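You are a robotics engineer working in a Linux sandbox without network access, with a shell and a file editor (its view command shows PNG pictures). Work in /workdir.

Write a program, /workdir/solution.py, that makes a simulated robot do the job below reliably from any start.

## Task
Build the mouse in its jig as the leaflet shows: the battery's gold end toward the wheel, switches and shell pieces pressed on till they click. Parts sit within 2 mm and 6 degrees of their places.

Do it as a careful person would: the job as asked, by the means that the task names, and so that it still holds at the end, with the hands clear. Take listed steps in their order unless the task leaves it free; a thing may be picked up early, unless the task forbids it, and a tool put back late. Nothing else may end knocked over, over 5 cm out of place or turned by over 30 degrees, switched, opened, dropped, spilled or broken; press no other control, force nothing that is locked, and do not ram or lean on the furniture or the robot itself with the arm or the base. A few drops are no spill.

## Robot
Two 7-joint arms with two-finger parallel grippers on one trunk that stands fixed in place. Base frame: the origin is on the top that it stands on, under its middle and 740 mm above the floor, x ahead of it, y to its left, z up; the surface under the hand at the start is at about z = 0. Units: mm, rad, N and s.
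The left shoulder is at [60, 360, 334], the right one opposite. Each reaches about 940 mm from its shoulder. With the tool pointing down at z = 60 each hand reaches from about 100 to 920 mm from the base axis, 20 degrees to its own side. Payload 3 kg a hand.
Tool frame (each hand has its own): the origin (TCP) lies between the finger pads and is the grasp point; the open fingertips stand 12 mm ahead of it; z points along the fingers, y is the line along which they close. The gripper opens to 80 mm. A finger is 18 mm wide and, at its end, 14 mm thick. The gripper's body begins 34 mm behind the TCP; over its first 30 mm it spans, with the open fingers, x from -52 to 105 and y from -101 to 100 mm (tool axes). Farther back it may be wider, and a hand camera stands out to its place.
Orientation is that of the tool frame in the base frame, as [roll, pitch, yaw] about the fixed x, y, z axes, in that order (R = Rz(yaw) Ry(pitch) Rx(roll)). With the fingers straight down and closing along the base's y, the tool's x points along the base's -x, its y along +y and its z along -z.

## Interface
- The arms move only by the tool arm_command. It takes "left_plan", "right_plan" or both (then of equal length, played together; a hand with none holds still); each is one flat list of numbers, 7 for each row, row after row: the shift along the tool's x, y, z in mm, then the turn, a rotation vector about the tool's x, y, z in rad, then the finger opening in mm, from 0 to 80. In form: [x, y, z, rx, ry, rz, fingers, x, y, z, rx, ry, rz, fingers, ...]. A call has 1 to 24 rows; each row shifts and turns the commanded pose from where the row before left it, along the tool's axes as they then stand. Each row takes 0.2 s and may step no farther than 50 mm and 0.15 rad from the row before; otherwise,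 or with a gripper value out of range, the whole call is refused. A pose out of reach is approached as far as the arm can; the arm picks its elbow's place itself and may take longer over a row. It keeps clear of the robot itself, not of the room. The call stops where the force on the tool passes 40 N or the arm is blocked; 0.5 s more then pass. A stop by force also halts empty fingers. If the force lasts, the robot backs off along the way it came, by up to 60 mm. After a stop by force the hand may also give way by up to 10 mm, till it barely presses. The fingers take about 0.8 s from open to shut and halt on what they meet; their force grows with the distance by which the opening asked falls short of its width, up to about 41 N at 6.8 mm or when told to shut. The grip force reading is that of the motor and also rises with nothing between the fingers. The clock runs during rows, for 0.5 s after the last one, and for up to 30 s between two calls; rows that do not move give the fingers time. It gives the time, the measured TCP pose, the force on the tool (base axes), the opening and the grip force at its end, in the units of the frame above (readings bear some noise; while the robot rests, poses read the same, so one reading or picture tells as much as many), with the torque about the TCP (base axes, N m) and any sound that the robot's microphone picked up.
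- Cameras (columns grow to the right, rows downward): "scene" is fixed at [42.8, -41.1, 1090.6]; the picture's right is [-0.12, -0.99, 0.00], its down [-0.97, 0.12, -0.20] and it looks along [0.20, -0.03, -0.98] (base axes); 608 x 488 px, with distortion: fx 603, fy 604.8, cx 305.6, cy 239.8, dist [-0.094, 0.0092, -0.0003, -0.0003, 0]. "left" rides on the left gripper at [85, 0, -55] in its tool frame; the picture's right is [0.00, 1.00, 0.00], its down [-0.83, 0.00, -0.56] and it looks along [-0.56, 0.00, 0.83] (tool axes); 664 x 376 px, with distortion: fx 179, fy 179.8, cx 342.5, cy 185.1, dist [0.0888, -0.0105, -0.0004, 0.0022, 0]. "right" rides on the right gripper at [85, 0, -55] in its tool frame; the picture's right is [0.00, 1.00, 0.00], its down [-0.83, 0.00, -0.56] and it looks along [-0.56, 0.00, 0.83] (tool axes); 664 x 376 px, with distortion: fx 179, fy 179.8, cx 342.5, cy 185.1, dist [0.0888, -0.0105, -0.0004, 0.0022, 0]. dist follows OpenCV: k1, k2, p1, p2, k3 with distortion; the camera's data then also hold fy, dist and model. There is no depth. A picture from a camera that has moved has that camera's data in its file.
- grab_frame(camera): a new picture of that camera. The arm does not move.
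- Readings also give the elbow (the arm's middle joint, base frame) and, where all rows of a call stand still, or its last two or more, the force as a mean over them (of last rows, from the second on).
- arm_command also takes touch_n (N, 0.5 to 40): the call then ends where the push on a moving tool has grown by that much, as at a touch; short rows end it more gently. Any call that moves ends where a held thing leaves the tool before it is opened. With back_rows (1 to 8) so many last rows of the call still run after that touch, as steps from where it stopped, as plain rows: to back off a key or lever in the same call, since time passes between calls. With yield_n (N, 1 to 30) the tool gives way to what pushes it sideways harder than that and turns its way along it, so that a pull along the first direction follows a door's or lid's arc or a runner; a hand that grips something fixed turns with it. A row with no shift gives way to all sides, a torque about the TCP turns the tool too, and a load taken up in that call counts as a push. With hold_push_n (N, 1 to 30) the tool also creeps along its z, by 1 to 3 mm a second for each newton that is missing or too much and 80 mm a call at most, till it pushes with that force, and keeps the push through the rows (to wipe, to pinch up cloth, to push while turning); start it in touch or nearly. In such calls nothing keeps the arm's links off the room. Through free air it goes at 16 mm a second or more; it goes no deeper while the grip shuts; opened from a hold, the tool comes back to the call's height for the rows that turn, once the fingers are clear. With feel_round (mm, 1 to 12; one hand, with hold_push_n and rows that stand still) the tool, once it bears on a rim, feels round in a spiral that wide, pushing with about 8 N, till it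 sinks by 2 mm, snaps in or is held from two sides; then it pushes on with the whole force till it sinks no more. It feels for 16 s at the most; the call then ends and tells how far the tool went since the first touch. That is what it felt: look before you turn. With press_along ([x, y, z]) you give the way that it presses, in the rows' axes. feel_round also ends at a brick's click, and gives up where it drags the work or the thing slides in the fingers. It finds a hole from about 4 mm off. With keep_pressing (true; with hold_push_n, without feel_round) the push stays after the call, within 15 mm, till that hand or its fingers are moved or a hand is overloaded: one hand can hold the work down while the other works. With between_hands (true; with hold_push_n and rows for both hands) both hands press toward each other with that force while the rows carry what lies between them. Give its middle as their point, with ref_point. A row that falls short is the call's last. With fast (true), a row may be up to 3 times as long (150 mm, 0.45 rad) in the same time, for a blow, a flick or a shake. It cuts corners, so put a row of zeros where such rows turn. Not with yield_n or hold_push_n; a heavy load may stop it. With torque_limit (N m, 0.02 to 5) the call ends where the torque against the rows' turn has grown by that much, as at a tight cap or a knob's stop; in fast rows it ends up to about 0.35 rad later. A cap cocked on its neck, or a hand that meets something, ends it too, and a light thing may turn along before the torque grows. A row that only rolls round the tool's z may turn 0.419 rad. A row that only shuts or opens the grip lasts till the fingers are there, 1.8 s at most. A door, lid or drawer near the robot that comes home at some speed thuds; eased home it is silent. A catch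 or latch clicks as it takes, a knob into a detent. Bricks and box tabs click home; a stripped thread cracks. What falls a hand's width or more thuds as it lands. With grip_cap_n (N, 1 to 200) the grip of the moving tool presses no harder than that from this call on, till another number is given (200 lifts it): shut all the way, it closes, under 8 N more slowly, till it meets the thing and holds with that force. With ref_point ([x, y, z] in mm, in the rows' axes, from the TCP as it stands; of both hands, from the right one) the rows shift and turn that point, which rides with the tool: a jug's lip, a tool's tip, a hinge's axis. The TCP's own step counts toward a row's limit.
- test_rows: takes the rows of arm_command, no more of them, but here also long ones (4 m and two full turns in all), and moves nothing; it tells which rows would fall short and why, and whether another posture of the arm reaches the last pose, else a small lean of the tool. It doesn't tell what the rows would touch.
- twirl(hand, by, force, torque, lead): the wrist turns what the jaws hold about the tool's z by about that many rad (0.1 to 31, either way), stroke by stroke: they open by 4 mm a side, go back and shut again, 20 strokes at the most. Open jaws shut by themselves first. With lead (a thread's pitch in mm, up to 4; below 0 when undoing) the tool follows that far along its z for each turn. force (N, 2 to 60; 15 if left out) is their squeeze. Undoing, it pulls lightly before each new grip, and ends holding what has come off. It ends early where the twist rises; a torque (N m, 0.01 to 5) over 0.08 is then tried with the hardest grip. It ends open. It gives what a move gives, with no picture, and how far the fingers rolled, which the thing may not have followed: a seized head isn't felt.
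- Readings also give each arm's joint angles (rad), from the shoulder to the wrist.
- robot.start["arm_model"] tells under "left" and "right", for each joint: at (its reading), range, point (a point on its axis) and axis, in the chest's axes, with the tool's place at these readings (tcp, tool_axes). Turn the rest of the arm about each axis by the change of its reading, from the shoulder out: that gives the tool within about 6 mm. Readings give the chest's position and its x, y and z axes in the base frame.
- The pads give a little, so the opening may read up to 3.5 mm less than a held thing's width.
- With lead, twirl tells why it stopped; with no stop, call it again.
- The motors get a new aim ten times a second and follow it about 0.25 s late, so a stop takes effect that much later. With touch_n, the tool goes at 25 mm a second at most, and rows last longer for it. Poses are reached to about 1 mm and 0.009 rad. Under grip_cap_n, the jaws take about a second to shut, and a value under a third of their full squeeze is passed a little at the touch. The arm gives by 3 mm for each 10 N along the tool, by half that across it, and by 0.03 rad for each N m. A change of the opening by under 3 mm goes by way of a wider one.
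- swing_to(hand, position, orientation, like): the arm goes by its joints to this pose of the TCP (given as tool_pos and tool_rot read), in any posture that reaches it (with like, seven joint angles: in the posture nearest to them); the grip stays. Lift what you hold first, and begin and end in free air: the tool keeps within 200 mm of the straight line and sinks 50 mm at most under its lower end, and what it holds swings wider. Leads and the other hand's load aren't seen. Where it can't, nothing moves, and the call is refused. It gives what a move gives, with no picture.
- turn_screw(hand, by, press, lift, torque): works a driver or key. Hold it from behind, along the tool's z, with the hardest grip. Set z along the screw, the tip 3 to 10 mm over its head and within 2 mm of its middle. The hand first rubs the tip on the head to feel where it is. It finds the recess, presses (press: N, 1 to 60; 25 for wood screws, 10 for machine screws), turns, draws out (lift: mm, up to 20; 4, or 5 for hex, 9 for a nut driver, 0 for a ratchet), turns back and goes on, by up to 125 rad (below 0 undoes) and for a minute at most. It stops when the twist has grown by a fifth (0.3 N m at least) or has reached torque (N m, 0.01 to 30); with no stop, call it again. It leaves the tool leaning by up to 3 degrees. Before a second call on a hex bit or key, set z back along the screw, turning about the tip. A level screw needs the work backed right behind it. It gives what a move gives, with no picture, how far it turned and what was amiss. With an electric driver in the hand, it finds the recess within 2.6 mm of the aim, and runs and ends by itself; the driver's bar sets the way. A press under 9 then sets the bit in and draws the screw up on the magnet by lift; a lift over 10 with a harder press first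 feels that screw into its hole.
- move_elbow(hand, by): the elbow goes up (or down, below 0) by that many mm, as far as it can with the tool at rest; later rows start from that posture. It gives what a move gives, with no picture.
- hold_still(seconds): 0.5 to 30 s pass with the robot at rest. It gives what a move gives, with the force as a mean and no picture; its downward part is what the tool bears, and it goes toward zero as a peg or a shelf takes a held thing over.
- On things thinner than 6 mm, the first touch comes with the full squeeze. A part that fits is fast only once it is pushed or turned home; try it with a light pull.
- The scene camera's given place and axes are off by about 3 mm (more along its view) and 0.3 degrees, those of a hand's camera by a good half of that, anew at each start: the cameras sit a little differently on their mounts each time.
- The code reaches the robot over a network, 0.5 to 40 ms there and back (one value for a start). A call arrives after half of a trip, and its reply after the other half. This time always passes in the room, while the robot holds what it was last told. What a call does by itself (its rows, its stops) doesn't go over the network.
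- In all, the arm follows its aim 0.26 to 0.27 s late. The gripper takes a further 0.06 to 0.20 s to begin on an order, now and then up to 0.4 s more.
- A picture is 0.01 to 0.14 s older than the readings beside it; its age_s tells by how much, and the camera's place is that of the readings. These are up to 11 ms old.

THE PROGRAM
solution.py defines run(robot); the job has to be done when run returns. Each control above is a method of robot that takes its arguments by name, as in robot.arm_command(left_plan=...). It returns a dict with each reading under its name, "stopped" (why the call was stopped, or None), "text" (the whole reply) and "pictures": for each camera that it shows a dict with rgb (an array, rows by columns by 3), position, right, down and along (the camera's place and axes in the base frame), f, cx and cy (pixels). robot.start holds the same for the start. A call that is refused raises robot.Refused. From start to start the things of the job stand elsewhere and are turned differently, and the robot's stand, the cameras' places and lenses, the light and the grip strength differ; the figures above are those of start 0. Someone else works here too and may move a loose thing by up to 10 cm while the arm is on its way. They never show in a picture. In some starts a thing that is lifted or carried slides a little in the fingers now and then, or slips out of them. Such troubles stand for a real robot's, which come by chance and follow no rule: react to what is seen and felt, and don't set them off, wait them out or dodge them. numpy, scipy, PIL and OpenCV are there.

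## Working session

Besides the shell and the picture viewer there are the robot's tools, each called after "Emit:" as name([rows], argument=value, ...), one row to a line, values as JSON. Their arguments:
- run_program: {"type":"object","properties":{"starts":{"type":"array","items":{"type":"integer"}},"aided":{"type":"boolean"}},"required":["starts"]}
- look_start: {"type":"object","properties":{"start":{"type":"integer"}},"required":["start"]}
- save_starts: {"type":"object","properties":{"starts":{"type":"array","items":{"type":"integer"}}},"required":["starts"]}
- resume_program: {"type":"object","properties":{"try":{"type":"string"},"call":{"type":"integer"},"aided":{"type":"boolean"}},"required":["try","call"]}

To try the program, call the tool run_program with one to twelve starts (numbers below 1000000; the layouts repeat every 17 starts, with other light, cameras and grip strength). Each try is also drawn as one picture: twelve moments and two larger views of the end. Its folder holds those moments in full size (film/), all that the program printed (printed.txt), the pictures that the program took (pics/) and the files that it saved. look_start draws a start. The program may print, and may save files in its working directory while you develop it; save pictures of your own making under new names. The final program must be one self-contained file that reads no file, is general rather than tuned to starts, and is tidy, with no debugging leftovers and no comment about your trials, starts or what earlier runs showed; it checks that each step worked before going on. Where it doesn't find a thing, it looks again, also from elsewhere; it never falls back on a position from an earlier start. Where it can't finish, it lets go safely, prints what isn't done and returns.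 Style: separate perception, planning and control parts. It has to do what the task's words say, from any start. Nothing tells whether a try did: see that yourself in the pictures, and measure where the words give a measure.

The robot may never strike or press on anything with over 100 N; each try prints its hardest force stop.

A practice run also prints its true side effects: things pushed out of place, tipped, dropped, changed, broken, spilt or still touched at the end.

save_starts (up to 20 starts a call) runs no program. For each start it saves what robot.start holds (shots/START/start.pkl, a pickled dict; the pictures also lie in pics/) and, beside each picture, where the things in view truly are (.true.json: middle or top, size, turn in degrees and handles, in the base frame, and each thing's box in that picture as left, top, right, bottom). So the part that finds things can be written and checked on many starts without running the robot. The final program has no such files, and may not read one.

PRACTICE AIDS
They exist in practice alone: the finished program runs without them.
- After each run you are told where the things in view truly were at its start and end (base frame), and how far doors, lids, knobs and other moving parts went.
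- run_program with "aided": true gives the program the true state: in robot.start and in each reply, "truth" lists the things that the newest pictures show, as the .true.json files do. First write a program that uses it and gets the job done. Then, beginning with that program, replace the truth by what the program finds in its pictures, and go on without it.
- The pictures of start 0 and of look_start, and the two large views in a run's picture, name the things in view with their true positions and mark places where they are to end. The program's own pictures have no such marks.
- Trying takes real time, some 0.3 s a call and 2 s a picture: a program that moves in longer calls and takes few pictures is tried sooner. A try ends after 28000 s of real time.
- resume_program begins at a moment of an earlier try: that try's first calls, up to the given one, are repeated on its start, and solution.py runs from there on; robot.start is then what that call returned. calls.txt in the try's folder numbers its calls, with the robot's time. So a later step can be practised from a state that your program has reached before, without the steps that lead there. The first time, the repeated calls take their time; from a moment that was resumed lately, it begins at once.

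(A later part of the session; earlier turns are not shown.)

```bash
cd /workdir && cat src/17_hand.py src/20_view.py src/22_calib.py
```

```text
TIP = 12.0
CAMERA_MOUNT = pose(tool_axes((-0.5608, 0, 0.828), -X), (85, 0, -55))
FINGER_BOXES = np.array([((-9, 0, -6), (9, 14, TIP)), ((-10, 8, -14), (10, 20, -6)), ((-10.5, 11, -37), (10.5, 26, -14))])
BODY_BOXES = np.array([((-22, -103, -70), (22, 103, -35)), ((-32, -103, -104), (32, 103, -70)),
                       ((-52, -22, -78), (-20, 22, -37)), ((-50, -50, -230), (50, 50, -100)),
                       ((20, -14, -90), (100, 14, -66)), ((73, -17, -75), (100, 17, -47)), ((85, -17, -88), (114, 17, -56))], float)
CAMERA_BOXES = 3


def hand_boxes(opening):
    fingers = FINGER_BOXES + Y * opening / 2
    return np.sort(np.concatenate([fingers, fingers * (1, -1, 1), BODY_BOXES]), 1)


def hand_shape(opening):
    return Shape([block(*(low + high)[:2] / 2, *(high - low)[:2], low[2], high[2], GREY)
                  for low, high in hand_boxes(opening)[:-CAMERA_BOXES]])


def box_marks(boxes, counts):
    return np.concatenate([list(itertools.product(*map(np.linspace, low, high, counts))) for low, high in boxes])


FINGER_MARKS = box_marks(hand_boxes(0.01)[:2 * len(FINGER_BOXES)], (3, 3, 2))
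BODY_MARKS = box_marks(BODY_BOXES, (2, 7, 2))
# =============================================================================
# PERCEPTION: cameras, drawing shapes, and fitting them to pictures
# =============================================================================

def stated_pose(data):
    axes = np.column_stack([data["right"], data["down"], data["along"]])
    return pose(Rotation.from_matrix(axes).as_matrix(), data["position"])


COLOUR_AXES = np.float32([(0.33, 0.34, 0.33), (1, -1, 0), (0.5, 0.5, -1)])
BOARD_TINT = np.float32([0.165, 0.265])
TABLE_SHINE = 0.5
# Each colour's tint, and the least and most brightness that it has beside the work board's.
PALETTE = {DARK: (0, -0.035, -9, 0.15), GREY: (0.01, 0.01, -1, 1), STEEL: (0.02, 0, -1, 9),
           GREEN: (-0.52, 0.07, -9, 0.6), RED: (0.8, 0.45, -9, 9), ORANGE: (0.5, 0.85, -9, 9),
           TEAL: (-0.65, -0.36, -9, 9), BLUE: (-0.34, -0.67, -9, 9), GOLD: (0.225, 0.85, -9, 9),
           CREAM: (0.015, 0.015, -0.25, 9), CLEAR: (-0.07, -0.1, -0.35, 9), BROWN: (*BOARD_TINT, -0.6, 0.6)}


def tones(rgb):
    """Brightness, red against green and yellow against blue, all as logarithms."""
    return np.log(np.maximum(rgb, 0) + 12) @ COLOUR_AXES.T


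def ramp(values, zero, one):
    return np.clip((values - zero) / (one - zero), 0, 1)


def resemblance(tone, colour):
    """How well (0 to 1) tones suit a colour, in light, shade or gloss."""
    tint, (darkest, brightest) = np.float32(PALETTE[colour][:2]), PALETTE[colour][2:]
    depth = np.linalg.norm(tint)
    share = np.clip(tone[..., 1:] @ tint / depth ** 2, 0.5 if depth > 0.3 else 1, 1.6)
    spread = 0.05 + 0.13 * share * depth
    hue = ramp(np.linalg.norm(tone[..., 1:] - share[..., None] * tint, axis=-1), 2.5 * spread, spread)
    return (hue * ramp(tone[..., 0], darkest - 0.3, darkest) * ramp(tone[..., 0], brightest + 0.3, brightest)).astype(np.float32)


class Picture:
    """A camera's picture with the camera's pose (x right, y down, z along its view)."""

    def __init__(self, data, at):
        self.pose = at
        self.rgb = np.asarray(data["rgb"], np.float32)
        self.focal = np.array([data["f"], data.get("fy", data["f"])])
        self.middle = np.array([data["cx"], data["cy"]])
        self.distortion = data.get("dist", np.zeros(5))
        self.hands = data.get("hands", {})
        self.open = np.ones(self.rgb.shape[:2], np.float32)

    def cast(self):
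        """The brightness of the work board and the tint of the grey table in this picture."""
        tone = tones(cv2.resize(self.rgb, None, fx=0.2, fy=0.2, interpolation=cv2.INTER_AREA)).reshape(-1, 3)
        guesses = np.r_[tone - (0, *BOARD_TINT), tone - (TABLE_SHINE, 0, 0)]
        trust, cast = np.repeat([1, 0.05], len(tone)), np.array([4.7, 0, 0.07])
        for spread in (0.06, 0.05, 0.04, 0.03):
            weights = trust * np.exp(-np.square((guesses - cast) / (0.6, spread, spread)).sum(1)) + 1e-9
            cast = weights @ guesses / weights.sum()
        return np.float32(cast)

    def project(self, points):
        local = apply(inverse(self.pose), points)
        x, y = np.moveaxis(local[..., :2] / np.maximum(local[..., 2:], 1), -1, 0)
        k1, k2, p1, p2, k3 = self.distortion
        r2 = np.minimum(x * x + y * y, 5)
        gain = 1 + r2 * (k1 + r2 * (k2 + r2 * k3))
        skew = 2 * np.clip(p1 * y + p2 * x, -0.1, 0.1)
        return np.stack([x * (gain + skew) + p2 * r2, y * (gain + skew) + p1 * r2], -1) * self.focal + self.middle

    def sample(self, grid):
        """The colours seen toward a grid of points, and where they are seen at all."""
        pixels = np.clip(self.project(grid), -9, 9999).astype(np.float32)
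        return (cv2.remap(self.rgb, pixels, None, cv2.INTER_CUBIC, borderMode=cv2.BORDER_REPLICATE),
                cv2.remap(self.open, pixels, None, cv2.INTER_LINEAR) > 0.99)


def spread_out(counts):
    """For runs of the given lengths: each element's run, and its place in that run."""
    run = np.repeat(np.arange(len(counts)), counts)
    return run, np.arange(len(run)) - (np.cumsum(counts) - counts)[run]


def lookup(image, pixels):
    pixels = np.asarray(pixels, np.float32)
    flat = pixels.reshape(len(pixels), -1, 2)
    values = cv2.remap(image, flat, None, cv2.INTER_LINEAR) if len(flat) else np.zeros(0)
    return values.reshape(pixels.shape[:-1] + image.shape[2:])


@dataclass
class Outline:
    """Points on the visible edges of a shape, in the shape's frame and in a view."""
    points: np.ndarray
    pixels: np.ndarray
    across: np.ndarray
    lengths: np.ndarray
    outer: np.ndarray
    crease: np.ndarray
    ends: np.ndarray
    shares: np.ndarray
    faces: np.ndarray


class Lens:
    """An ideal camera that looks from `position` straight at `target`."""

    def __init__(self, position, target, radius, scale, right=X):
        along = unit(target - position)
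        self.pose = pose(tool_axes(along, np.cross(along, right)), position)
        self.scale, self.size = scale, int(2 * radius * scale) + 1
        self.focal = scale * np.linalg.norm(target - position)
        self.middle = (self.size - 1) / 2
        self.cover = np.zeros(self.size ** 2, np.int64)

    def pixels(self, local):
        return local[..., :2] / np.maximum(local[..., 2:], 1) * self.focal + self.middle

    def project(self, points):
        return self.pixels(apply(inverse(self.pose), points))

    def depths(self, shape, at):
        """For each pixel, the nearness of the shape (high bits) and the number of its triangle plus one."""
        relative = inverse(self.pose) @ at
        local, normals = apply(relative, shape.vertices), shape.normals @ relative[:3, :3].T
        levels = shape.levels + normals @ relative[:3, 3]
        front = np.flatnonzero((levels < -1e-3) & (local[shape.triangles, 2].min(1) > 5))
        corners = self.pixels(local)[shape.triangles[front]]
        corners = np.take_along_axis(corners, np.argsort(corners[..., 1], 1)[..., None], 1)
        top, bottom = np.clip(np.ceil(corners[:, ::2, 1]), 0, self.size).astype(int).T
        run, row = spread_out(bottom - top)
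        row += top[run]
        a, b, c = corners[run].transpose(1, 2, 0)

        def crossing(p, q):
            return p[0] + (q[0] - p[0]) * (row - p[1]) / np.maximum(q[1] - p[1], 1e-9)

        sides = np.sort([crossing(a, c), np.where(row < b[1], crossing(a, b), crossing(b, c))], 0)
        left, right = np.clip(np.ceil(sides), 0, self.size).astype(int)
        face = front[run]
        slope = normals[face] / levels[face, None] * (1e9 / self.focal)
        first = slope[:, 0] * (left - self.middle) + slope[:, 1] * (row - self.middle) + slope[:, 2] * self.focal
        span, column = spread_out(right - left)
        nearness = (first[span] + slope[span, 0] * column).astype(np.int64)
        result = np.zeros(self.size ** 2, np.int64)
        np.maximum.at(result, (row * self.size + left)[span] + column, nearness << 16 | face[span] + 1)
        return result

    def hide_behind(self, shape, at):
        self.cover = np.maximum(self.cover, self.depths(shape, at) >> 16 << 16)

    def draw(self, shape, at):
        """The number of the shape's triangle seen in each pixel, or -1."""
        return ((np.maximum(self.cover, self.depths(shape, at)) & 0xFFFF) - 1).reshape(self.size, self.size)

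    def outline(self, shape, at, spacing=0.7):
        faces = self.draw(shape, at)
        relative = inverse(self.pose) @ at
        ends, pairs, sharp = shape.edges
        facing = (shape.normals @ inverse(relative)[:3, 3] > shape.levels)[pairs].sum(1)
        shown = (facing == 1) | (sharp & (facing == 2))
        ends, slack = ends[shown], np.where(sharp[shown], 0.35, 1.3)
        tips = self.pixels(apply(relative, shape.vertices))[ends]
        along = tips[:, 1] - tips[:, 0]
        lengths = np.minimum(np.linalg.norm(along, axis=1) / self.scale, 150)
        counts = np.ceil(lengths / spacing).astype(int)
        edge, place = spread_out(counts)
        shares = ((place + 0.5) / counts[edge])[:, None]
        points = shape.vertices[ends[edge, 0]] * (1 - shares) + shape.vertices[ends[edge, 1]] * shares
        pixels = self.pixels(apply(relative, points))
        across = unit(along[edge, ::-1] * (1, -1))
        beside = np.clip(np.round(pixels + np.array([-1.1, 1.1])[:, None, None] * across), 0, self.size - 1)
        seen = faces[beside[..., 1].astype(int), beside[..., 0].astype(int)]
        touching = (seen >= 0) & (np.abs((shape.normals[seen] * points).sum(-1) - shape.levels[seen]) < slack[edge])
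        crease = touching.all(0) & (shape.colours[seen[0]] == shape.colours[seen[1]])
        flat = crease & ((shape.normals[seen[0]] * shape.normals[seen[1]]).sum(1) > 0.85)
        keep = touching.any(0) & ~flat & (np.abs(pixels - self.middle).max(1) < self.middle - 2)
        across[seen[0] < 0] *= -1
        columns = points, pixels, across, (lengths / np.maximum(counts, 1))[edge], (seen < 0).any(0), crease, ends[edge], shares
        return Outline(*(column[keep] for column in columns), faces)


def edge_measures(gx, gy, cosine, sine):
    """The strength (0 to 1) of an edge across a direction, and how truly it lies across that."""
    normal = np.sqrt(np.square(gx * cosine + gy * sine) @ np.ones(3, np.float32))
    askew = np.square(gx * sine - gy * cosine) @ np.ones(3, np.float32)
    return normal / (normal + 0.04), normal ** 2 / (normal ** 2 + 4 * askew + 1e-9)


class View(Lens):
    """The part of a picture round one point, free of distortion, with its colour gradients."""

    def __init__(self, picture, target, radius, frame=np.eye(4), finest=5.0):
        camera = inverse(frame) @ picture.pose
        depth = max(apply(inverse(camera), target)[2], 20)
        self.sharpness = picture.focal[0] / depth
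        super().__init__(camera[:3, 3], target, radius, np.clip(1.5 * self.sharpness, 2.0, finest), camera[:3, 0])
        steps = (np.arange(self.size) - self.middle) / self.scale
        grid = np.dstack([*np.meshgrid(steps, steps), np.full((self.size, self.size), self.focal / self.scale)])
        self.rgb, seen = picture.sample(apply(frame @ self.pose, grid))
        self.seen = cv2.erode(seen.astype(np.float32), np.ones((5, 5)))
        grain = self.scale / self.sharpness
        channels = cv2.GaussianBlur(self.rgb @ COLOUR_AXES.T, (0, 0), 0.5 * grain)
        light = cv2.GaussianBlur(channels[..., 0], (0, 0), 5 * grain) + 25
        gain = (self.seen * grain / light)[..., None]
        self.gradient = [cv2.Scharr(channels, -1, *order, scale=1 / 32) * gain for order in ((1, 0), (0, 1))]
        self.inset = 1.2 * grain
        self.tone = tones(cv2.GaussianBlur(self.rgb, (0, 0), 0.5 * grain)) - picture.cast
        self.resemblance = functools.cache(functools.partial(resemblance, self.tone))

    def blind(self):
        """Where the middle of the view is hidden or outside the picture."""
        return (self.seen < 0.5) | ((self.cover >> 16).reshape(self.seen.shape) > 1e9 * self.scale / self.focal)

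    def likeness(self, kind):
        return np.maximum(np.max([self.resemblance(c) for c in np.unique(kind.shape.colours)], 0), kind.mirrors)

    def edge_strength(self, outline, offsets):
        """How strong an edge (0 to 1) runs parallel to the outline at these offsets (mm) across it."""
        across = outline.across[:, None].astype(np.float32)
        pixels = outline.pixels[:, None] + across * (offsets[:, None] * self.scale)
        return edge_measures(*(lookup(g, pixels) for g in self.gradient), across[..., :1], across[..., 1:])

    def match(self, outline, reach):
        """For each outline point: how far off (mm) the likeliest edge within reach lies, and its weight."""
        reach = max(reach, 1.3 / self.sharpness)
        count = int(np.ceil(reach * self.scale * 1.5))
        offsets = np.linspace(-reach, reach, 2 * count + 1)
        strength, parallel = self.edge_strength(outline, offsets)
        before, middle, after = strength[:, :-2], strength[:, 1:-1], strength[:, 2:]
        merit = (middle >= before) * (middle > after) * middle ** 2 * parallel[:, 1:-1]
        best = np.arange(len(merit)), (merit * np.exp(-1.2 * (offsets[1:-1] / reach) ** 2)).argmax(1)
        nudge = (after[best] - before[best]) / np.maximum(2 * (2 * middle[best] - before[best] - after[best]), 1e-6)
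        weights = merit[best] * outline.lengths * np.where(outline.crease, 0.5, 1)
        return offsets[1:-1][best[1]] + np.clip(nudge, -0.5, 0.5) * reach / count, weights
def small_motion(six):
    return pose(turn(six[3:]), six[:3])


def flat_grid(centre, half_width, half_length, scale):
    xs, ys = (np.arange(-int(half * scale), int(half * scale) + 1) / scale for half in (half_width, half_length))
    return np.dstack([*np.meshgrid(xs, ys), np.zeros((len(ys), len(xs)))]) + centre


def find_pin(picture, guess, reach=8, scale=5):
    """The middle of the pale top of a jig pin near `guess`, or None."""
    grid = flat_grid(guess, reach + PIN_RADIUS + 2, reach + PIN_RADIUS + 2, scale)
    rgb, seen = picture.sample(grid)
    rim = np.linalg.norm(flat_grid(0, PIN_RADIUS + 1.6, PIN_RADIUS + 1.6, scale), axis=2) - PIN_RADIUS
    kernel = -rim * np.exp(-(rim / 0.6) ** 2)
    kernel /= np.where(kernel > 0, kernel[kernel > 0].sum(), -kernel[kernel < 0].sum())
    paleness = cv2.GaussianBlur(rgb @ np.float32([-0.6, 0.3, 1.3]), (0, 0), 1.2)
    response = cv2.matchTemplate(paleness, kernel.astype(np.float32), cv2.TM_CCORR)
    column, row = np.add(cv2.minMaxLoc(response[1:-1, 1:-1])[3], 1)
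    size = len(kernel)
    if response[row, column] < 12 or not seen[row:row + size, column:column + size].all():
        return None
    lines = response[row, column - 1:column + 2], response[row - 1:row + 2, column]
    nudge = [np.clip((c - a) / (2 * (2 * b - a - c) + 1e-9), -0.5, 0.5) / scale for a, b, c in lines]
    return grid[row + size // 2, column + size // 2] + (*nudge, 0)


class HandCamera:
    """Where a hand's camera truly sits, and how its stated place errs."""

    def __init__(self):
        self.error = np.eye(4)
        self.bias = np.zeros(6)

    @property
    def mount(self):
        return CAMERA_MOUNT @ self.error

    def unbiased(self, data):
        """The place of the camera's mount, from both its stated place and the reading of the tool's pose."""
        stated = stated_pose(data)
        return halfway(pose(turn(-self.bias[3:]) @ stated[:3, :3], stated[:3, 3] - self.bias[:3]), data["tool"] @ CAMERA_MOUNT)

    def picture(self, data):
        picture, side = Picture(data, self.unbiased(data) @ self.error), data["side"]
        picture.hands[side] = picture.hands[side][0], picture.pose @ inverse(self.mount)
        return picture

    def calibrate(self, shots, jig):
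        """Learns the errors from pictures of the jig's pins; gives the jig's pose and how many sightings agree."""
        self.bias = np.mean([np.r_[difference(stated_pose(data), data["tool"] @ CAMERA_MOUNT)] for data in shots], 0)
        state, sightings = np.zeros(12), []
        stiffness = np.repeat([0.02, 10, 0.01, 3, 1000, 1], [3, 3, 2, 1, 2, 1])

        def misses(values):
            error, pins = small_motion(values[:6]), apply(jig @ small_motion(values[6:]), PINS)
            return np.array([100 * (unit(apply(inverse(camera @ error), pins[i])) - ray)
                             for camera, i, ray in sightings])

        for reach in (9, 3):
            self.error, sightings = small_motion(state[:6]), []
            for data in shots:
                picture = self.picture(data)
                for i, guess in enumerate(apply(jig @ small_motion(state[6:]), PINS)):
                    pin = find_pin(picture, guess, reach) if np.linalg.norm(guess - picture.pose[:3, 3]) < 230 else None
                    if pin is not None:
                        sightings.append((self.unbiased(data), i, unit(apply(inverse(picture.pose), pin))))
            if len(sightings) < 8:
                return jig, 0
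            for scale in (1.5, 0.15):
                state = least_squares(lambda values: np.r_[misses(values).ravel(), values * stiffness], state,
                                      loss="cauchy", f_scale=scale, x_scale="jac").x
        self.error = small_motion(state[:6])
        return jig @ small_motion(state[6:]), int((np.linalg.norm(misses(state), axis=1) < 0.35).sum())
```

```bash
cd /workdir && cat src/24_fit.py src/26_survey.py
```

```text
def sphere_points(count):
    z = np.linspace(1, -1, 2 * count + 1)[1::2]
    angles = np.arange(count) * np.pi * (3 - np.sqrt(5))
    return np.c_[np.sqrt(1 - z * z) * np.cos(angles), np.sqrt(1 - z * z) * np.sin(angles), z]


ASPECTS = sphere_points(260)
EDGE_DIRECTIONS = 16
CHANCE = 0.08


@functools.cache
def template(shape, aspect, count=72):
    """Points spread over the edges that show from one side, the edges' directions there, and their length."""
    side = ASPECTS[aspect]
    lens = Lens(shape.centre + 115 * side, shape.centre, 1.2 * shape.radius + 2, 3.0, np.cross(side, Z + 0.01))
    outline = lens.outline(shape, np.eye(4))
    total = np.cumsum(outline.lengths * np.where(outline.crease, 0.4, 1))
    chosen = np.searchsorted(total, (np.arange(count) + 0.5) * total[-1] / count)
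    tangents = unit(np.diff(shape.vertices[outline.ends[chosen]], axis=1)[:, 0])
    sense = ((tangents @ lens.pose[:3, :2])[:, ::-1] * (1, -1) * outline.across[chosen]).sum(1)
    return outline.points[chosen], tangents * np.where(sense < 0, -1, 1)[:, None], total[-1]


def edge_maps(view, kind, slack):
    """For each outward direction, how well an edge of the part would suit each pixel."""
    angles = np.arange(EDGE_DIRECTIONS) * 2 * np.pi / EDGE_DIRECTIONS
    likeness, (gx, gy), maps = view.likeness(kind), view.gradient, []
    disc = cv2.getStructuringElement(cv2.MORPH_ELLIPSE, (2 * max(1, round(slack * view.scale)) + 1,) * 2)
    for c, s in zip(np.cos(angles).tolist(), np.sin(angles).tolist()):
        strength, parallel = edge_measures(gx, gy, c, s)
        inside = cv2.warpAffine(likeness, np.array([(1, 0, c * view.inset), (0, 1, s * view.inset)]), likeness.shape)
        merit = cv2.blur(cv2.dilate(strength * parallel * inside, disc), (3, 3))
        maps.append(np.where(view.blind, 2 * CHANCE, merit))
    return np.array(maps, np.float32)


def search(kind, views, poses, shifts, slack, keep):
    """The few best among all the poses, each tried with all the shifts."""
    shape, poses = kind.shape, np.asarray(poses)
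    centres = poses[:, :3, :3] @ shape.centre + poses[:, :3, 3]
    scores = np.zeros((len(poses), len(shifts)), np.float32)
    for view in views:
        offsets = np.round(view.project(centres.mean(0) + shifts) - view.project(centres.mean(0))).astype(np.int32)
        border = int(np.abs(offsets).max()) + 1
        maps = np.pad(edge_maps(view, kind, slack), ((0, 0), (border, border), (border, border)), constant_values=CHANCE)
        size = maps.shape[1]
        aspects = (np.einsum("ni,nij->nj", view.pose[:3, 3] - centres, poses[:, :3, :3]) @ ASPECTS.T).argmax(1)
        for aspect in np.unique(aspects):
            points, tangents, length = template(shape, aspect)
            group = np.flatnonzero(aspects == aspect)
            pixels, further = (view.project(apply_each(poses[group], p)) for p in (points, points + 0.1 * tangents))
            outward = np.arctan2(*np.moveaxis((further - pixels) * (-1, 1), -1, 0))
            layers = np.round(outward * EDGE_DIRECTIONS / (2 * np.pi)).astype(int) % EDGE_DIRECTIONS
            places = (np.clip(np.round(pixels), 0, view.size - 1).astype(int) + border) @ (1, size) + layers * size ** 2
            for i, place in zip(group, places):
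                scores[i] += length * (maps.take(place[:, None] + offsets @ (1, size)).mean(0) - 2 * CHANCE)
    found = []
    for i in np.argsort(-scores.max(1))[:12 * keep]:
        at = shifted(poses[i], shifts[scores[i].argmax()])
        if len(found) < keep and not any(mismatch(kind, at, other) < 2.5 * slack for other in found):
            found.append(at)
    return found


def twin_nearest(kind, at, target):
    """Of the poses that look like `at`, the one nearest to the target."""
    twins = at @ np.array(kind.symmetries)
    at = twins[np.einsum("nij,ij->n", twins[:, :3, :3], target[:3, :3]).argmax()]
    if kind.round_about is not None:
        at = at @ pose(turn(kind.round_about * turn_vector(at[:3, :3].T @ target[:3, :3])))
    return at


def mismatch(kind, a, b):
    """How far apart the part's farthest points are in two poses."""
    vertices = kind.shape.vertices
    return np.linalg.norm(apply(twin_nearest(kind, a, b), vertices) - apply(b, vertices), axis=1).max()


LOOSE = np.array([5, 5, 5, 0.3, 0.3, 0.3])
TIGHT = LOOSE / 25


def refine(shape, views, at, reaches=(1.5, 1.0, 0.7, 0.5, 0.5), leeway=LOOSE, expected=None):
    """Moves the pose till the shape's edges lie on those in the views; `leeway` ties it to the expected pose."""
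    expected = at if expected is None else expected
    for reach in reaches:
        centre = apply(at, shape.centre)
        stiffness = np.diag(0.05 / np.square(leeway))
        pull = stiffness @ np.r_[apply(expected, shape.centre) - centre, difference(expected, at)[1]]
        for view in views:
            outline = view.outline(shape, at)
            if not len(outline.points):
                continue
            misses, weights = view.match(outline, reach)
            weights = weights / (1 + (misses / (0.4 * reach)) ** 2) * min(view.sharpness / 2, 1) ** 2
            points = apply(at, outline.points)
            local = apply(inverse(view.pose), points)
            normals = np.c_[outline.across, -(outline.across * local[:, :2]).sum(1) / local[:, 2]]
            normals = normals * (view.focal / view.scale / local[:, 2:]) @ view.pose[:3, :3].T
            jacobian = np.c_[normals, np.cross(points - centre, normals)]
            stiffness += jacobian.T @ (jacobian * weights[:, None])
            pull += jacobian.T @ (weights * misses)
        step = np.linalg.solve(stiffness, pull)
        at = shifted(turned_about(at, step[3:], centre), step[:3])
    return at


@dataclass(eq=False)
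class Find:
    """A part's pose as seen. `evidence` grows with the length of edge it explains; `quality` is that per length."""
    kind: Kind
    pose: np.ndarray
    evidence: float = 0.0
    quality: float = 0.0

    @property
    def centre(self):
        return apply(self.pose, self.kind.shape.centre)


def drift(a, b, camera):
    """How far apart two finds of one part look to a camera."""
    rays = [unit(apply(find.pose, find.kind.shape.vertices) - camera[:3, 3]) for find in (a, b)]
    return np.linalg.norm(rays[0] - rays[1], axis=1).mean() * np.linalg.norm(a.centre - camera[:3, 3])


def judge(kind, views, at):
    evidence = length = 0
    for view in views:
        outline = view.outline(kind.shape, at)
        if not len(outline.points):
            continue
        likeness = view.likeness(kind)
        strength, parallel = view.edge_strength(outline, np.array([-0.25, 0, 0.25]))
        inside = lookup(likeness, outline.pixels - outline.across * view.inset)
        weights = outline.lengths * np.where(outline.crease, 0.4, 1) * lookup(view.seen, outline.pixels)
        evidence += weights @ ((strength * parallel).max(1) * inside - CHANCE)
        colours = np.r_[kind.shape.colours, -1][outline.faces]
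        for colour in np.unique(kind.shape.colours):
            body = cv2.erode(np.float32(colours == colour), np.ones((5, 5))) * view.seen
            evidence -= 0.1 * (1 - kind.mirrors) ** 2 * (body * (1 - view.resemblance(colour))).sum() / view.scale ** 2
        length += weights.sum()
    return Find(kind, at, evidence / len(views), evidence / (length + 10))


def best_fit(kind, views, guesses, leeway=LOOSE, expected=None):
    finds = [judge(kind, views, refine(kind.shape, views, at, (1.6, 1.0, 0.7), leeway)) for at in guesses]
    finds = sorted(finds, key=lambda find: -find.evidence)[:2]
    finds = [judge(kind, views, refine(kind.shape, views, find.pose, (1.0, 0.7, 0.5, 0.5), leeway, expected))
             for find in finds]
    return max(finds, key=lambda find: find.evidence)


def views_of(pictures, centre, radius, holder=None, things=()):
    """Views of a point, given in the base frame or in the holder's tool frame, with what hides it."""
    views = []
    for picture in pictures:
        frame = picture.hands[holder][1] if holder else np.eye(4)
        view = View(picture, centre, radius, frame)
        for shape, at in [*((hand_shape(opening), at) for opening, at in picture.hands.values()), *things]:
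            view.hide_behind(shape, inverse(frame) @ at)
        views.append(view)
    return views


def lattice(step, *reaches):
    """Points within an ellipsoid round the origin."""
    axes = [np.arange(-int(reach / step), int(reach / step) + 1) * step for reach in reaches]
    points = np.stack(np.meshgrid(*axes), -1).reshape(-1, 3)
    return points[np.linalg.norm(points / np.maximum(reaches, 1e-6), axis=1) < 1.05]


def distinct_ups(kind, ups):
    """Leaves out the directions that the part's symmetry makes alike."""
    kept = []
    for up in ups:
        if kind.round_about is not None:
            along = up @ kind.round_about
            up = along * kind.round_about + np.sqrt(max(1 - along ** 2, 0)) * (X if kind.round_about[2] else Z)
        if all((np.array(kind.symmetries)[:, :3, :3] @ up @ other).max() < 0.99 for other in kept):
            kept.append(up)
    return kept


def lying(kind, up, heading, ground):
    """The pose in which the part rests over a point on the ground, with its direction `up` pointing up."""
    rotation = turn(Z * heading) @ tool_axes(up, Y if abs(up[1]) < 0.9 else X).T
    lowest = (kind.shape.vertices @ up).min()
    return pose(rotation, ground - rotation @ kind.shape.centre * (1, 1, 0) - lowest * Z)


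def find_lying(kind, pictures, ground, reach, things, any_way=False):
    """The part's pose near a point on the ground: at rest there, or else leaning in any way."""
    views = views_of(pictures, ground + Z * 0.45 * kind.shape.radius, 1.25 * kind.shape.radius + reach, things=things)
    slack = max(0.6, kind.shape.radius / 25)
    ups = distinct_ups(kind, ASPECTS if any_way else kind.rests + kind.shape.rests)
    poses = [lying(kind, up, heading, ground) for up in ups for heading in np.arange(0, 2 * np.pi, np.pi / 20)]
    shifts = lattice(1.6 * slack, reach, reach, 0)
    if any_way:
        shifts = lattice(2 * slack, reach, reach, 9)
        shifts = shifts[shifts[:, 2] > -3]
    return best_fit(kind, views, search(kind, views, poses, shifts, slack, 14 if any_way else 6),
                    LOOSE if any_way else LOOSE * (1, 1, 0.1, 0.3, 0.3, 1))


def find_near(kind, pictures, expected, things, holder=None, reach=(4, 4, 4), sway=(0.2, 0.2, 0.2), leeway=LOOSE):
    """The part's pose near the expected one, in the base frame or in the holder's tool frame."""
    centre = apply(expected, kind.shape.centre)
    views = views_of(pictures, centre, 1.15 * kind.shape.radius + max(reach), holder, things)
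    slack = max(0.6, kind.shape.radius / 30)
    poses = [turned_about(expected, twist, centre) for twist in lattice(0.1, *sway)]
    guesses = search(kind, views, poses, lattice(1.6 * slack, *reach), slack, 4)
    find = best_fit(kind, views, [expected] + guesses, leeway, expected)
    find.pose = twin_nearest(kind, find.pose, expected)
    return find
SHADE = 0.25
TABLE_EDGE = -55.0


def find_jig(picture):
    """The rough pose of the dark oval base on the brown board, or None."""
    grid = flat_grid((400, 0, -BOARD_LOW[2]), 450, 700, 0.5)
    rgb, seen = picture.sample(grid)
    tone = tones(cv2.GaussianBlur(rgb, (0, 0), 1)) - picture.cast
    dark, brown = (resemblance(tone, colour) * seen for colour in (DARK, BROWN))
    best = 0, None, None
    for heading in np.arange(0, np.pi, np.pi / 36):
        radius = np.linalg.norm(flat_grid(0, 90, 90, 0.5) @ turn(Z * heading) / (29, 57, 1), axis=2)
        inside, ring = np.float32(radius < 1), np.float32(np.abs(radius - 1.3) < 0.2)
        score = cv2.filter2D(dark, -1, inside / inside.sum()) * cv2.filter2D(brown, -1, ring / ring.sum()) ** 2
        if score.max() > best[0]:
            best = score.max(), grid.reshape(-1, 3)[score.argmax()], heading
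    score, middle, heading = best
    if score < 0.55:
        return None
    jigs = [pose(turn(Z * (heading + flip + more)), middle) for flip in (0, np.pi) for more in np.arange(-20, 21) / 100]
    points, votes = grid[::2, ::2, :], ((brown - 0.3) * seen)[::2, ::2]
    return max(jigs, key=lambda jig: votes[box_distance(apply(inverse(jig), points - Z), BOARD_LOW, BOARD_HIGH) < 0].sum())


def running_median(image, seen, length=25, step=6):
    """The median of what is seen over a long stretch of each row."""
    coarse, hidden = image[:, step // 2::step], ~seen[:, step // 2::step, None]
    coarse = np.where(hidden, np.float32(hidden.cumsum(1) % 2 * 18 - 9), coarse)
    return np.repeat(ndimage.median_filter(coarse, (1, length, 1), mode="mirror"), step, 1)


def oddness(tone, ground, seen):
    """How much the tones stand out from those of the ground; soft shadows count for little."""
    change = tone - np.clip(tone, cv2.erode(ground, disc(1)), cv2.dilate(ground, disc(1)))
    change *= seen[..., None] & (np.abs(change) < 5)
    light, tint = change[..., 0], np.linalg.norm(change[..., 1:], axis=-1)
    sharp = np.sqrt(cv2.GaussianBlur(np.square(light - cv2.GaussianBlur(light, (0, 0), 2.5)), (0, 0), 1.2))
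    return np.maximum(np.hypot(light - np.clip(light, -SHADE, 0), 2.5 * tint), np.minimum(3.5 * sharp, 0.25))


def disc(radius):
    return cv2.getStructuringElement(cv2.MORPH_ELLIPSE, (2 * radius + 1,) * 2)


def crosses_boxes(start, ends, boxes):
    """Whether the straight ways from one point to many pass through any of the boxes."""
    shares = (boxes - start) / (ends - start + 1e-9)[..., None, None, :]
    return (np.maximum(shares.min(-2).max(-1), 0) < np.minimum(shares.max(-2).min(-1), 1)).any(-1)


@dataclass(eq=False)
class Spot:
    """A patch that stands out from the ground: its points on the map, its middle in space, and how much it stands out."""
    points: np.ndarray
    place: np.ndarray
    weight: float
    tones: np.ndarray


class GroundMap:
    """A picture laid flat at the board's height, a millimetre to the pixel, with what stands out in it."""

    def __init__(self, picture, bench):
        self.bench, self.camera = bench, picture.pose[:3, 3]
        half = 6 * int(0.24 * self.camera[2])
        self.frame = bench.jig @ pose(None, (apply(inverse(bench.jig), self.camera) - half) * (1, 1, 0))
        self.grid = apply(self.frame, np.dstack([*np.meshgrid(*[np.arange(2 * half)] * 2), np.zeros((2 * half,) * 2)]))
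        rgb, seen = picture.sample(self.grid)
        coarse = self.grid[3::6, 3::6]
        rays = coarse[:, :, None] + (self.camera - coarse)[:, :, None] * np.linspace(-0.06, 0.9, 13)[:, None]
        hidden = (bench.room.distance(rays) < 5).any(2) | (coarse[..., 0] < TABLE_EDGE)
        for opening, at in picture.hands.values():
            boxes = hand_boxes(opening)[:-CAMERA_BOXES] + np.array([(-2,), (2,)])
            hidden |= crosses_boxes(apply(inverse(at), self.camera), apply(inverse(at), coarse), boxes)
        seen &= cv2.resize(np.float32(hidden), seen.shape) < 0.3
        self.tone = tones(cv2.GaussianBlur(rgb, (0, 0), 0.7)) - picture.cast
        bare = seen & ~self.covered(bench.things(), 0)
        grounds = running_median(self.tone, bare), running_median(self.tone.swapaxes(0, 1), bare.T).swapaxes(0, 1)
        self.oddness = np.minimum(*(oddness(self.tone, ground, seen) for ground in grounds))
        self.seen = seen & (unit(self.camera - self.grid)[..., 2] > 0.57)

    def pixels(self, points):
        flat = self.camera + (points - self.camera) * (self.camera[2] - self.frame[2, 3]) / (self.camera[2] - points[..., 2:])
        return tuple(np.clip(np.round(apply(inverse(self.frame), flat)[..., 1::-1]), 0, len(self.grid) - 1).astype(int).T)

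    def covered(self, things, margin):
        mask = np.zeros(self.grid.shape[:2], np.uint8)
        for shape, at in things:
            mask[self.pixels(apply(at, shape.skin))] = 1
        return cv2.dilate(mask, disc(1 + margin)) > 0

    def shows(self, points, margin=10):
        return cv2.erode(np.uint8(self.seen), disc(margin))[self.pixels(points)] > 0

    def spots(self):
        """The patches that none of the known things explains, the strongest first."""
        oddness = self.oddness * (self.seen & ~self.covered(self.bench.things(), 3))
        mask = cv2.morphologyEx(np.uint8(oddness > 0.16), cv2.MORPH_OPEN, np.ones((2, 2)))
        labels, found = ndimage.label(cv2.dilate(mask, disc(2)))[0] * mask, []
        for pixels in ndimage.value_indices(labels, ignore_value=0).values():
            weights, points = np.minimum(oddness[pixels] - 0.12, 0.6), self.grid[pixels]
            middle = weights @ points / weights.sum()
            rise = self.bench.level(middle) + np.clip(0.25 * np.sqrt(len(points)), 4, 14) - middle[2]
            place = middle + (self.camera - middle) * rise / (self.camera[2] - middle[2])
            at_corner = (np.abs(apply(inverse(self.bench.jig), middle) - (BOARD_LOW, BOARD_HIGH)).min(0) < 20).all()
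            found.append(Spot(points, place, weights.sum() * (0.1 if at_corner else 1), self.tone[pixels]))
        return sorted((spot for spot in found if spot.weight > 3), key=lambda spot: -spot.weight)
```

```bash
cd /workdir && cat src/40_kin.py src/42_grasp.py
```

```text
# =============================================================================
# PLANNING: postures of the arms and ways between them
# =============================================================================

HAND_BALLS = np.array([(0, y, -66, 40) for y in (-72, -36, 0, 36, 72)]
                      + [(85, 0, -55, 24), (50, 0, -70, 15), (-38, 0, -58, 25), (0, -40, -15, 22), (0, 40, -15, 22),
                         (0, 0, -125, 58), (0, 0, -175, 55), (0, 0, -215, 55)], float)
WRIST_BALLS = 3
EASY_RANGE = np.array([(-2.2, 2.2), (-1.1, 1.6), (-1.25, 1.25), (0.6, 3), (-2.5, 2.5), (-0.35, 3), (-4, 4)])
LOOSE_TOP = 48.0


class Kinematics:
    """One arm as a chain of joints; all methods take many postures at once."""

    def __init__(self, model, chest):
        self.rest = np.array(model["at"])
        self.low, self.high = np.clip(np.array(model["range"]) + (0.04, -0.04), *EASY_RANGE.T[..., None]).T
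        self.points = np.array(model["point"]) + chest
        self.axes = unit(model["axis"])
        self.tool = pose(np.array(model["tool_axes"]).T, np.array(model["tcp"]) + chest)
        self.cross = np.array([np.cross(np.eye(3), a) for a in self.axes])
        self.shoulder = self.points[0]
        self.radii = np.r_[HAND_BALLS[:, 3], 72, 62, 62, 80, 72, 68, 68]

    def forward(self, joints):
        """Tool poses, and the points and directions of the joints' axes."""
        joints = np.atleast_2d(joints)
        frame = np.tile(np.eye(4), (len(joints), 1, 1))
        points, axes = [], []
        for i, angle in enumerate((joints - self.rest).T):
            points.append(frame[:, :3, :3] @ self.points[i] + frame[:, :3, 3])
            axes.append(frame[:, :3, :3] @ self.axes[i])
            step = np.tile(np.eye(4), (len(joints), 1, 1))
            angle, k = angle[:, None, None], self.cross[i]
            step[:, :3, :3] += np.sin(angle) * k + (1 - np.cos(angle)) * (k @ k)
            step[:, :3, 3] = self.points[i] - step[:, :3, :3] @ self.points[i]
            frame = frame @ step
        return frame @ self.tool, np.stack(points, 1), np.stack(axes, 1)

    def margin(self, joints):
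        return np.minimum(joints - self.low, self.high - joints)

    def solve(self, targets, seeds, rounds=45, relax=True):
        """Joint angles for the target poses, and which of them are reached."""
        joints = np.array(seeds, float)
        targets = np.broadcast_to(targets, (len(joints), 4, 4))
        for step in range(rounds + 1):
            tool, points, axes = self.forward(joints)
            miss = np.c_[(targets[:, :3, 3] - tool[:, :3, 3]) / 300,
                         turn_vector(targets[:, :3, :3] @ tool[:, :3, :3].transpose(0, 2, 1))]
            if step == rounds:
                break
            jacobian = np.concatenate([np.cross(axes, tool[:, None, :3, 3] - points) / 300, axes], 2)
            ease = np.clip(self.margin(joints) / 0.25, 0.08, 1)[..., None] * jacobian
            undo = ease @ np.linalg.inv(jacobian.transpose(0, 2, 1) @ ease + 3e-4 * np.eye(6))
            drift = np.zeros_like(joints)
            if relax and step < rounds - 8:
                drift = 0.25 * (np.exp((self.low - joints) / 0.25) - np.exp((joints - self.high) / 0.25))
                drift[:, 2] -= 0.04 * joints[:, 2]
            rest = miss - np.einsum("nj,njk->nk", drift, jacobian)
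            change = drift + np.einsum("njk,nk->nj", undo, rest)
            change *= np.minimum(1, 0.45 / np.maximum(np.abs(change).max(1, keepdims=True), 1e-9))
            joints = np.clip(joints + change, self.low + 0.02, self.high - 0.02)
        return joints, np.linalg.norm(miss, axis=1) < 1.5e-3

    def seeds(self, target):
        """Postures with the elbow up from which to look for a way to the target."""
        reach = target[:3, 3] - 200 * target[:3, 2] - self.shoulder
        bearing = np.arctan2(reach[1], reach[0]) * self.axes[0, 2]
        return np.array([(bearing, -0.2, 0, 2.4, forearm, 0.9, roll)
                         for forearm, roll in ((0, -2.7), (0, -0.8), (0, 1.1), (1.5, -2.2), (1.5, 0.6),
                                               (-1.5, -2.2), (-1.5, 0.6))])

    def balls(self, joints):
        """Centres of balls that cover the hand, the wrist, the forearm and the upper arm."""
        tool, points, _ = self.forward(joints)
        hand = apply_each(tool, HAND_BALLS[:, :3])
        shoulder, upper, elbow, wrist = (points[:, i] for i in (1, 2, 3, 4))
        links = [wrist, 0.7 * wrist + 0.3 * elbow, 0.35 * wrist + 0.65 * elbow, elbow,
                 0.85 * upper + 0.15 * shoulder, 0.55 * upper + 0.45 * shoulder, 0.25 * upper + 0.75 * shoulder]
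        return np.concatenate([hand, np.stack(links, 1)], 1)

    def strain(self, joints):
        return np.exp(-self.margin(joints) / 0.15).sum(-1) + 0.3 * np.abs(joints[..., 2]) + 0.08 * joints[..., 4] ** 2


class Room:
    """What stands fixed: the walls, the trunk, the arms' feet and the leaflet behind the work board."""

    def __init__(self, shoulders):
        self.shoulders = shoulders
        self.leaflet_foot = None

    def distance(self, points):
        drum = np.maximum(np.hypot(points[..., 0], points[..., 1]) - 55, points[..., 2] - 95)
        gaps = [drum, box_distance(points, (-110, -28, 86), (82, 28, 116)),
                segment_distance(points, (0, 0, 110), (-230, 0, 900)) - 28]
        if self.leaflet_foot is None:
            gaps.append(np.maximum(points[..., 2] - LEAFLET_TOP, 450 - points[..., 0]))
        else:
            x, y, z = np.moveaxis(apply(inverse(self.leaflet_foot), points), -1, 0)
            gaps += [np.maximum.reduce([0.566 * z - 0.824 * x, z - LEAFLET_TOP, np.abs(y) - 265]), 190 - x, y + 635]
        for shoulder in self.shoulders:
            x, y, z = np.moveaxis(points - shoulder * (1, 1, 0), -1, 0)
            y, taper = np.abs(y), 0.2 * np.clip(z - 14, 0, 170)
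            foot = np.maximum.reduce([y - 95 + taper, 0.66 * x + 0.75 * y - 76 + taper / 2, x - 72, -160 - x, z - 145])
            gaps += [foot, segment_distance(points, shoulder * (1, 1, 0), shoulder) - 62,
                     segment_distance(points, shoulder - 70 * Z, shoulder) - 88]
        return np.minimum.reduce(gaps)


class Reach:
    """Chooses postures for an arm, and ways between postures, that touch nothing."""

    def __init__(self, kinematics, room):
        self.kin, self.room = kinematics, room
        self.random = np.random.default_rng(0)
        self.refused = []

    def clearance(self, joints, others=None, hand=True):
        """The least gap to the room and to the other arm's balls."""
        first = 0 if hand else len(HAND_BALLS) - WRIST_BALLS
        balls, radii = self.kin.balls(joints)[:, first:], self.kin.radii[first:]
        gaps = np.minimum(self.room.distance(balls[:, :-2]), balls[:, :-2, 2] - LOOSE_TOP) - radii[:-2]
        gap = gaps.min(1)
        if others is not None:
            between = np.linalg.norm(balls[:, :, None] - others, axis=-1) - radii[:, None] - self.kin.radii
            gap = np.minimum(gap, between.min((1, 2)))
        return gap

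    def postures(self, chains, others=None, near=None):
        """For each chain of nearby tool poses, the easiest postures along it and their strain (inf: none)."""
        chains = np.array(chains)
        seeds = np.array([self.kin.seeds(chain[0]) for chain in chains])
        count = seeds.shape[1]
        joints, track, cost = seeds.reshape(-1, 7), [], 0
        for i in range(chains.shape[1]):
            joints, reached = self.kin.solve(np.repeat(chains[:, i], count, 0), joints, 12 if i else 45, relax=not i)
            gap = self.clearance(joints, others, hand=False)
            fine = reached & (gap > 3)
            if i:
                fine &= np.abs(joints - track[-1]).max(1) < 1.0
            cost = np.maximum(cost, np.where(fine, self.kin.strain(joints) + np.exp(-np.maximum(gap, 0) / 15), np.inf))
            track.append(joints)
        for refused in self.refused:
            cost = cost + 3 * np.exp(-np.square(np.stack(track) - refused).sum(-1) / 0.5).max(0)
        if near is not None:
            cost = cost + 0.02 * np.abs(joints - near).sum(1)
        best = cost.reshape(-1, count).argmin(1) + count * np.arange(len(chains))
        return np.stack(track, 1)[best], cost[best]

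    def way_is_free(self, a, b, others):
        share = np.linspace(0, 1, 25)
        joints = a + share[:, None] * (b - a)
        gaps = self.clearance(joints, others)
        needed = np.minimum(20, np.minimum(gaps[0] + 40 * share, gaps[-1] + 40 * (1 - share)) - 3)
        tool = self.kin.forward(joints)[0][:, :3, 3]
        return bool((gaps >= needed).all() and tool[:, 2].min() > 0.88 * min(tool[0, 2], tool[-1, 2])
                    and segment_distance(tool, tool[0], tool[-1] + 1e-3).max() < 170)

    def way(self, a, b, others):
        """Postures to swing through on a short free way, ending with b, or None."""
        if self.way_is_free(a, b, others):
            return [b]
        spread = np.linspace(0.03, 0.7, 400)[:, None]
        vias = a + self.random.uniform(0.1, 0.9, spread.shape) * (b - a) + self.random.normal(0, spread, (len(spread), 7))
        vias[:, 1] -= self.random.uniform(0, 0.6, len(vias))
        vias = np.clip(vias, self.kin.low + 0.1, self.kin.high - 0.1)
        vias = vias[self.clearance(vias, others) > 20]
        tools = self.kin.forward(np.r_[[a, b], vias])[0][:, :3, 3]
        detours = sum(np.linalg.norm(tools[2:] - tools[i], axis=1) + 60 * np.abs(vias - end).max(1) for i, end in enumerate((a, b)))
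        ends = [], []
        for via in vias[np.argsort(detours + tools[2:, 2])]:
            free = self.way_is_free(a, via, others), self.way_is_free(via, b, others)
            if all(free):
                return [via, b]
            if any(free):
                ends[free[1]].append(via)
        for first, second in itertools.product(ends[0][:40:3], ends[1][:40:3]):
            if self.way_is_free(first, second, others):
                return [first, second, b]
        return None
@dataclass
class Grasps:
    """Tool poses in a part's frame, with the part's width between the pads and a cost for each."""
    poses: np.ndarray
    widths: np.ndarray
    costs: np.ndarray

    def __getitem__(self, chosen):
        return Grasps(self.poses[chosen], self.widths[chosen], self.costs[chosen])


@functools.cache
def grasps_of(kind):
    found = []
    for point, span, cost in kind.holds:
        axes = tool_axes(np.cross(span, np.cross(span, Z)), span)
        local = apply(inverse(pose(axes, point)), kind.shape.skin)
        reach = np.linalg.norm(span) / 2 + 1.5
        core = local[(np.hypot(local[:, 0], local[:, 2]) < 2 + reach / 6) & (np.abs(local[:, 1]) < reach), 1]
        width, middle = np.ptp(core), (core.min() + core.max()) / 2
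        local[:, 1] -= middle
        for angle, depth, aside in itertools.product(np.arange(24) * np.pi / 12, (0, 4, 8, 9.5), (0, -5.5, 5.5)):
            offset = pose(turn(Y * angle)) @ pose(None, (-aside, 0, -depth))
            x, y, z = apply(inverse(offset), local).T
            beyond = np.abs(y) - width / 2
            if ((np.abs(x) < 9.7) & (z < TIP + 0.5) & (beyond > 0.9) & (beyond < 19)).any() or z.min() < -30:
                continue
            on_pad = (np.abs(x) < 8.5) & (z < TIP) & (z > -5) & (np.abs(beyond) < 0.8)
            patches = [np.c_[x, z][on_pad & (side * y > 0)] for side in (-1, 1)]
            if min(map(len, patches)) == 0:
                continue
            spread = max(np.sqrt(patch.var(0).sum()) for patch in patches)
            bite = min(TIP - patch[:, 1].min() for patch in patches)
            price = cost + 1.5 / (1 + spread) + 1.5 * np.exp(-bite / 2.5) + 0.04 * abs(aside)
            found += [(pose(axes, point + axes[:, 1] * middle) @ offset @ flip, width, price) for flip in spins(Z, 2)]
    return Grasps(*map(np.array, zip(*found)))


def thinned(points, spacing):
    return points[np.unique(np.round(points / spacing), axis=0, return_index=True)[1]]


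def gaps_to_boxes(x, y, z, boxes):
    """For each row of points, the least distance to any of the boxes, down to -1 inside them."""
    least = np.inf
    for middle, half in zip(np.float32(boxes.mean(1)), np.float32(np.ptp(boxes, axis=1) / 2 - 1)):
        squares = sum(np.square(np.maximum(np.abs(v - m) - h, 0)) for v, m, h in zip((x, y, z), middle, half))
        least = np.minimum(least, squares.min(1, initial=1e6))
    return np.sqrt(least) - 1


def gaps_to_points(tools, openings, points, fingers):
    """For each tool pose, how far its fingers, or else its body, stay from the points."""
    gaps, points = [np.zeros(0)], np.float32(points).T
    for first in range(0, len(tools), 32):
        batch = np.float32(np.linalg.inv(tools[first:first + 32]))
        x, y, z = (batch[:, :3, :3] @ points + batch[:, :3, 3:]).transpose(1, 0, 2)
        if fingers:
            y = np.abs(y) - np.float32(openings[first:first + 32, None] / 2)
        gaps.append(gaps_to_boxes(x, y, z, FINGER_BOXES if fingers else BODY_BOXES))
    return np.concatenate(gaps)


def gaps_between_hands(relative, opening, other_opening):
    """For each pose of the other tool in this tool's frame, the gap between the hands' fingers and between the rest."""
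    theirs = relative[:, :3, :3].transpose(0, 2, 1)
    mine = np.broadcast_to(np.eye(3), theirs.shape)
    axes = np.concatenate([mine, theirs, unit(np.cross(mine[:, :, None], theirs[:, None]).reshape(-1, 9, 3) + 1e-6)], 1)
    local = axes @ relative[:, :3, :3]
    a, b = hand_boxes(opening), hand_boxes(other_opening)
    middles = np.float32(axes @ a.mean(1).T)[..., None], np.float32(local @ b.mean(1).T + axes @ relative[:, :3, 3:])[:, :, None]
    halves = np.float32(np.abs(axes) @ np.ptp(a, axis=1).T)[..., None], np.float32(np.abs(local) @ np.ptp(b, axis=1).T)[:, :, None]
    gaps = (np.abs(middles[0] - middles[1]) - halves[0] / 2 - halves[1] / 2).max(1)
    count = 2 * len(FINGER_BOXES)
    return gaps[:, :count, :count].min((1, 2)), np.minimum(gaps[:, count:].min((1, 2)), gaps[:, :, count:].min((1, 2)))


def crowding(finger_gaps, body_gaps):
    """The cost of passing near things; infinite where there is no room."""
    cost = 2 * np.exp(-np.maximum(finger_gaps, 0) / 0.8) + 2 * np.exp(-np.maximum(body_gaps, 0) / 4)
    return np.where((finger_gaps > 0.4) & (body_gaps > 2), cost, np.inf)


class Bench:
    """What is known to stand on the table."""

    def __init__(self, room):
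        self.room = room
        self.jig = self.base = None
        self.loose = []
        self.fitted = {}

    def set_jig(self, jig):
        self.jig = self.base = jig
        self.room.leaflet_foot = jig @ LEAFLET_FOOT

    def goal(self, step, height=0.0):
        """The pose of a part at its place, or above it. What stands on the circuit board follows that board."""
        frame = self.base
        if step.place[2] > DECK + PLATE - 0.1 and STEPS[1] in self.fitted:
            board = self.fitted[STEPS[1]].pose
            frame = pose(tool_axes(Z, board[:3, 1]), (*board[:2, 3], frame[2, 3]))
        return frame @ pose(None, step.place + height * Z)

    def things(self, without=()):
        parts = [(find.kind.shape, find.pose) for find in [*self.loose, *self.fitted.values()] if find not in without]
        return [(BASE.shape, self.base), (HOLDERS, self.jig)] + parts

    def level(self, points):
        """The height of the board or the table under the points."""
        local = apply(inverse(self.jig), points)[..., :2]
        return self.jig[2, 3] + np.where(box_distance(local, BOARD_LOW[:2], BOARD_HIGH[:2]) < 0, 0, BOARD_LOW[2])

    def free_spot(self):
        """A place on the board, handy for both arms and far from everything."""
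        spots = apply(self.jig, lattice(10, 190, 70, 0) + (0, 70, 0))
        taken = cKDTree(np.concatenate([apply(at, shape.vertices) for shape, at in self.things()]))
        return spots[(np.minimum(taken.query(spots)[0], 60) - 0.1 * np.linalg.norm(spots - (340, 0, 0), axis=1)).argmax()]

    def ground_gap(self, points):
        local = apply(inverse(self.jig), points)
        return np.minimum.reduce([box_distance(local, BOARD_LOW, BOARD_HIGH), local[..., 2] - BOARD_LOW[2],
                                  self.room.distance(points)])

    def finger_height(self, tools, openings):
        marks = FINGER_MARKS + np.sign(FINGER_MARKS) * Y * np.reshape(openings, (-1, 1, 1)) / 2
        return self.ground_gap(apply_each(tools, marks)).min(1)

    def crowding(self, tools, openings, without=(), slack=0.0):
        """The cost of having a hand at each of these poses, which lie near one another. Fingers may brush the ground."""
        openings = np.broadcast_to(openings, len(tools))
        gaps = np.full((2, len(tools)), -1.0)
        alive = np.flatnonzero(tools[:, 2, 2] < -0.3)
        gaps[0, alive] = self.finger_height(tools[alive], openings[alive]) + 1.0
        alive = alive[gaps[0, alive] > 0]
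        gaps[1, alive] = self.ground_gap(apply_each(tools[alive], BODY_MARKS)).min(1)
        alive = alive[gaps[1, alive] > 0]
        if len(alive):
            points = np.concatenate([apply(at, shape.skin) for shape, at in self.things(without)])
            distances = cKDTree(tools[alive, :3, 3]).query(points)[0]
            near = points[distances < openings.max() / 2 + 36]
            gaps[0, alive] = np.minimum(gaps[0, alive], gaps_to_points(tools[alive], openings[alive], near, True))
            alive = alive[gaps[0, alive] > -slack]
            far = thinned(points[distances < 160], 4)
            gaps[1, alive] = np.minimum(gaps[1, alive], gaps_to_points(tools[alive], None, far, False) - 2)
        return crowding(gaps[0] + slack, gaps[1])
```

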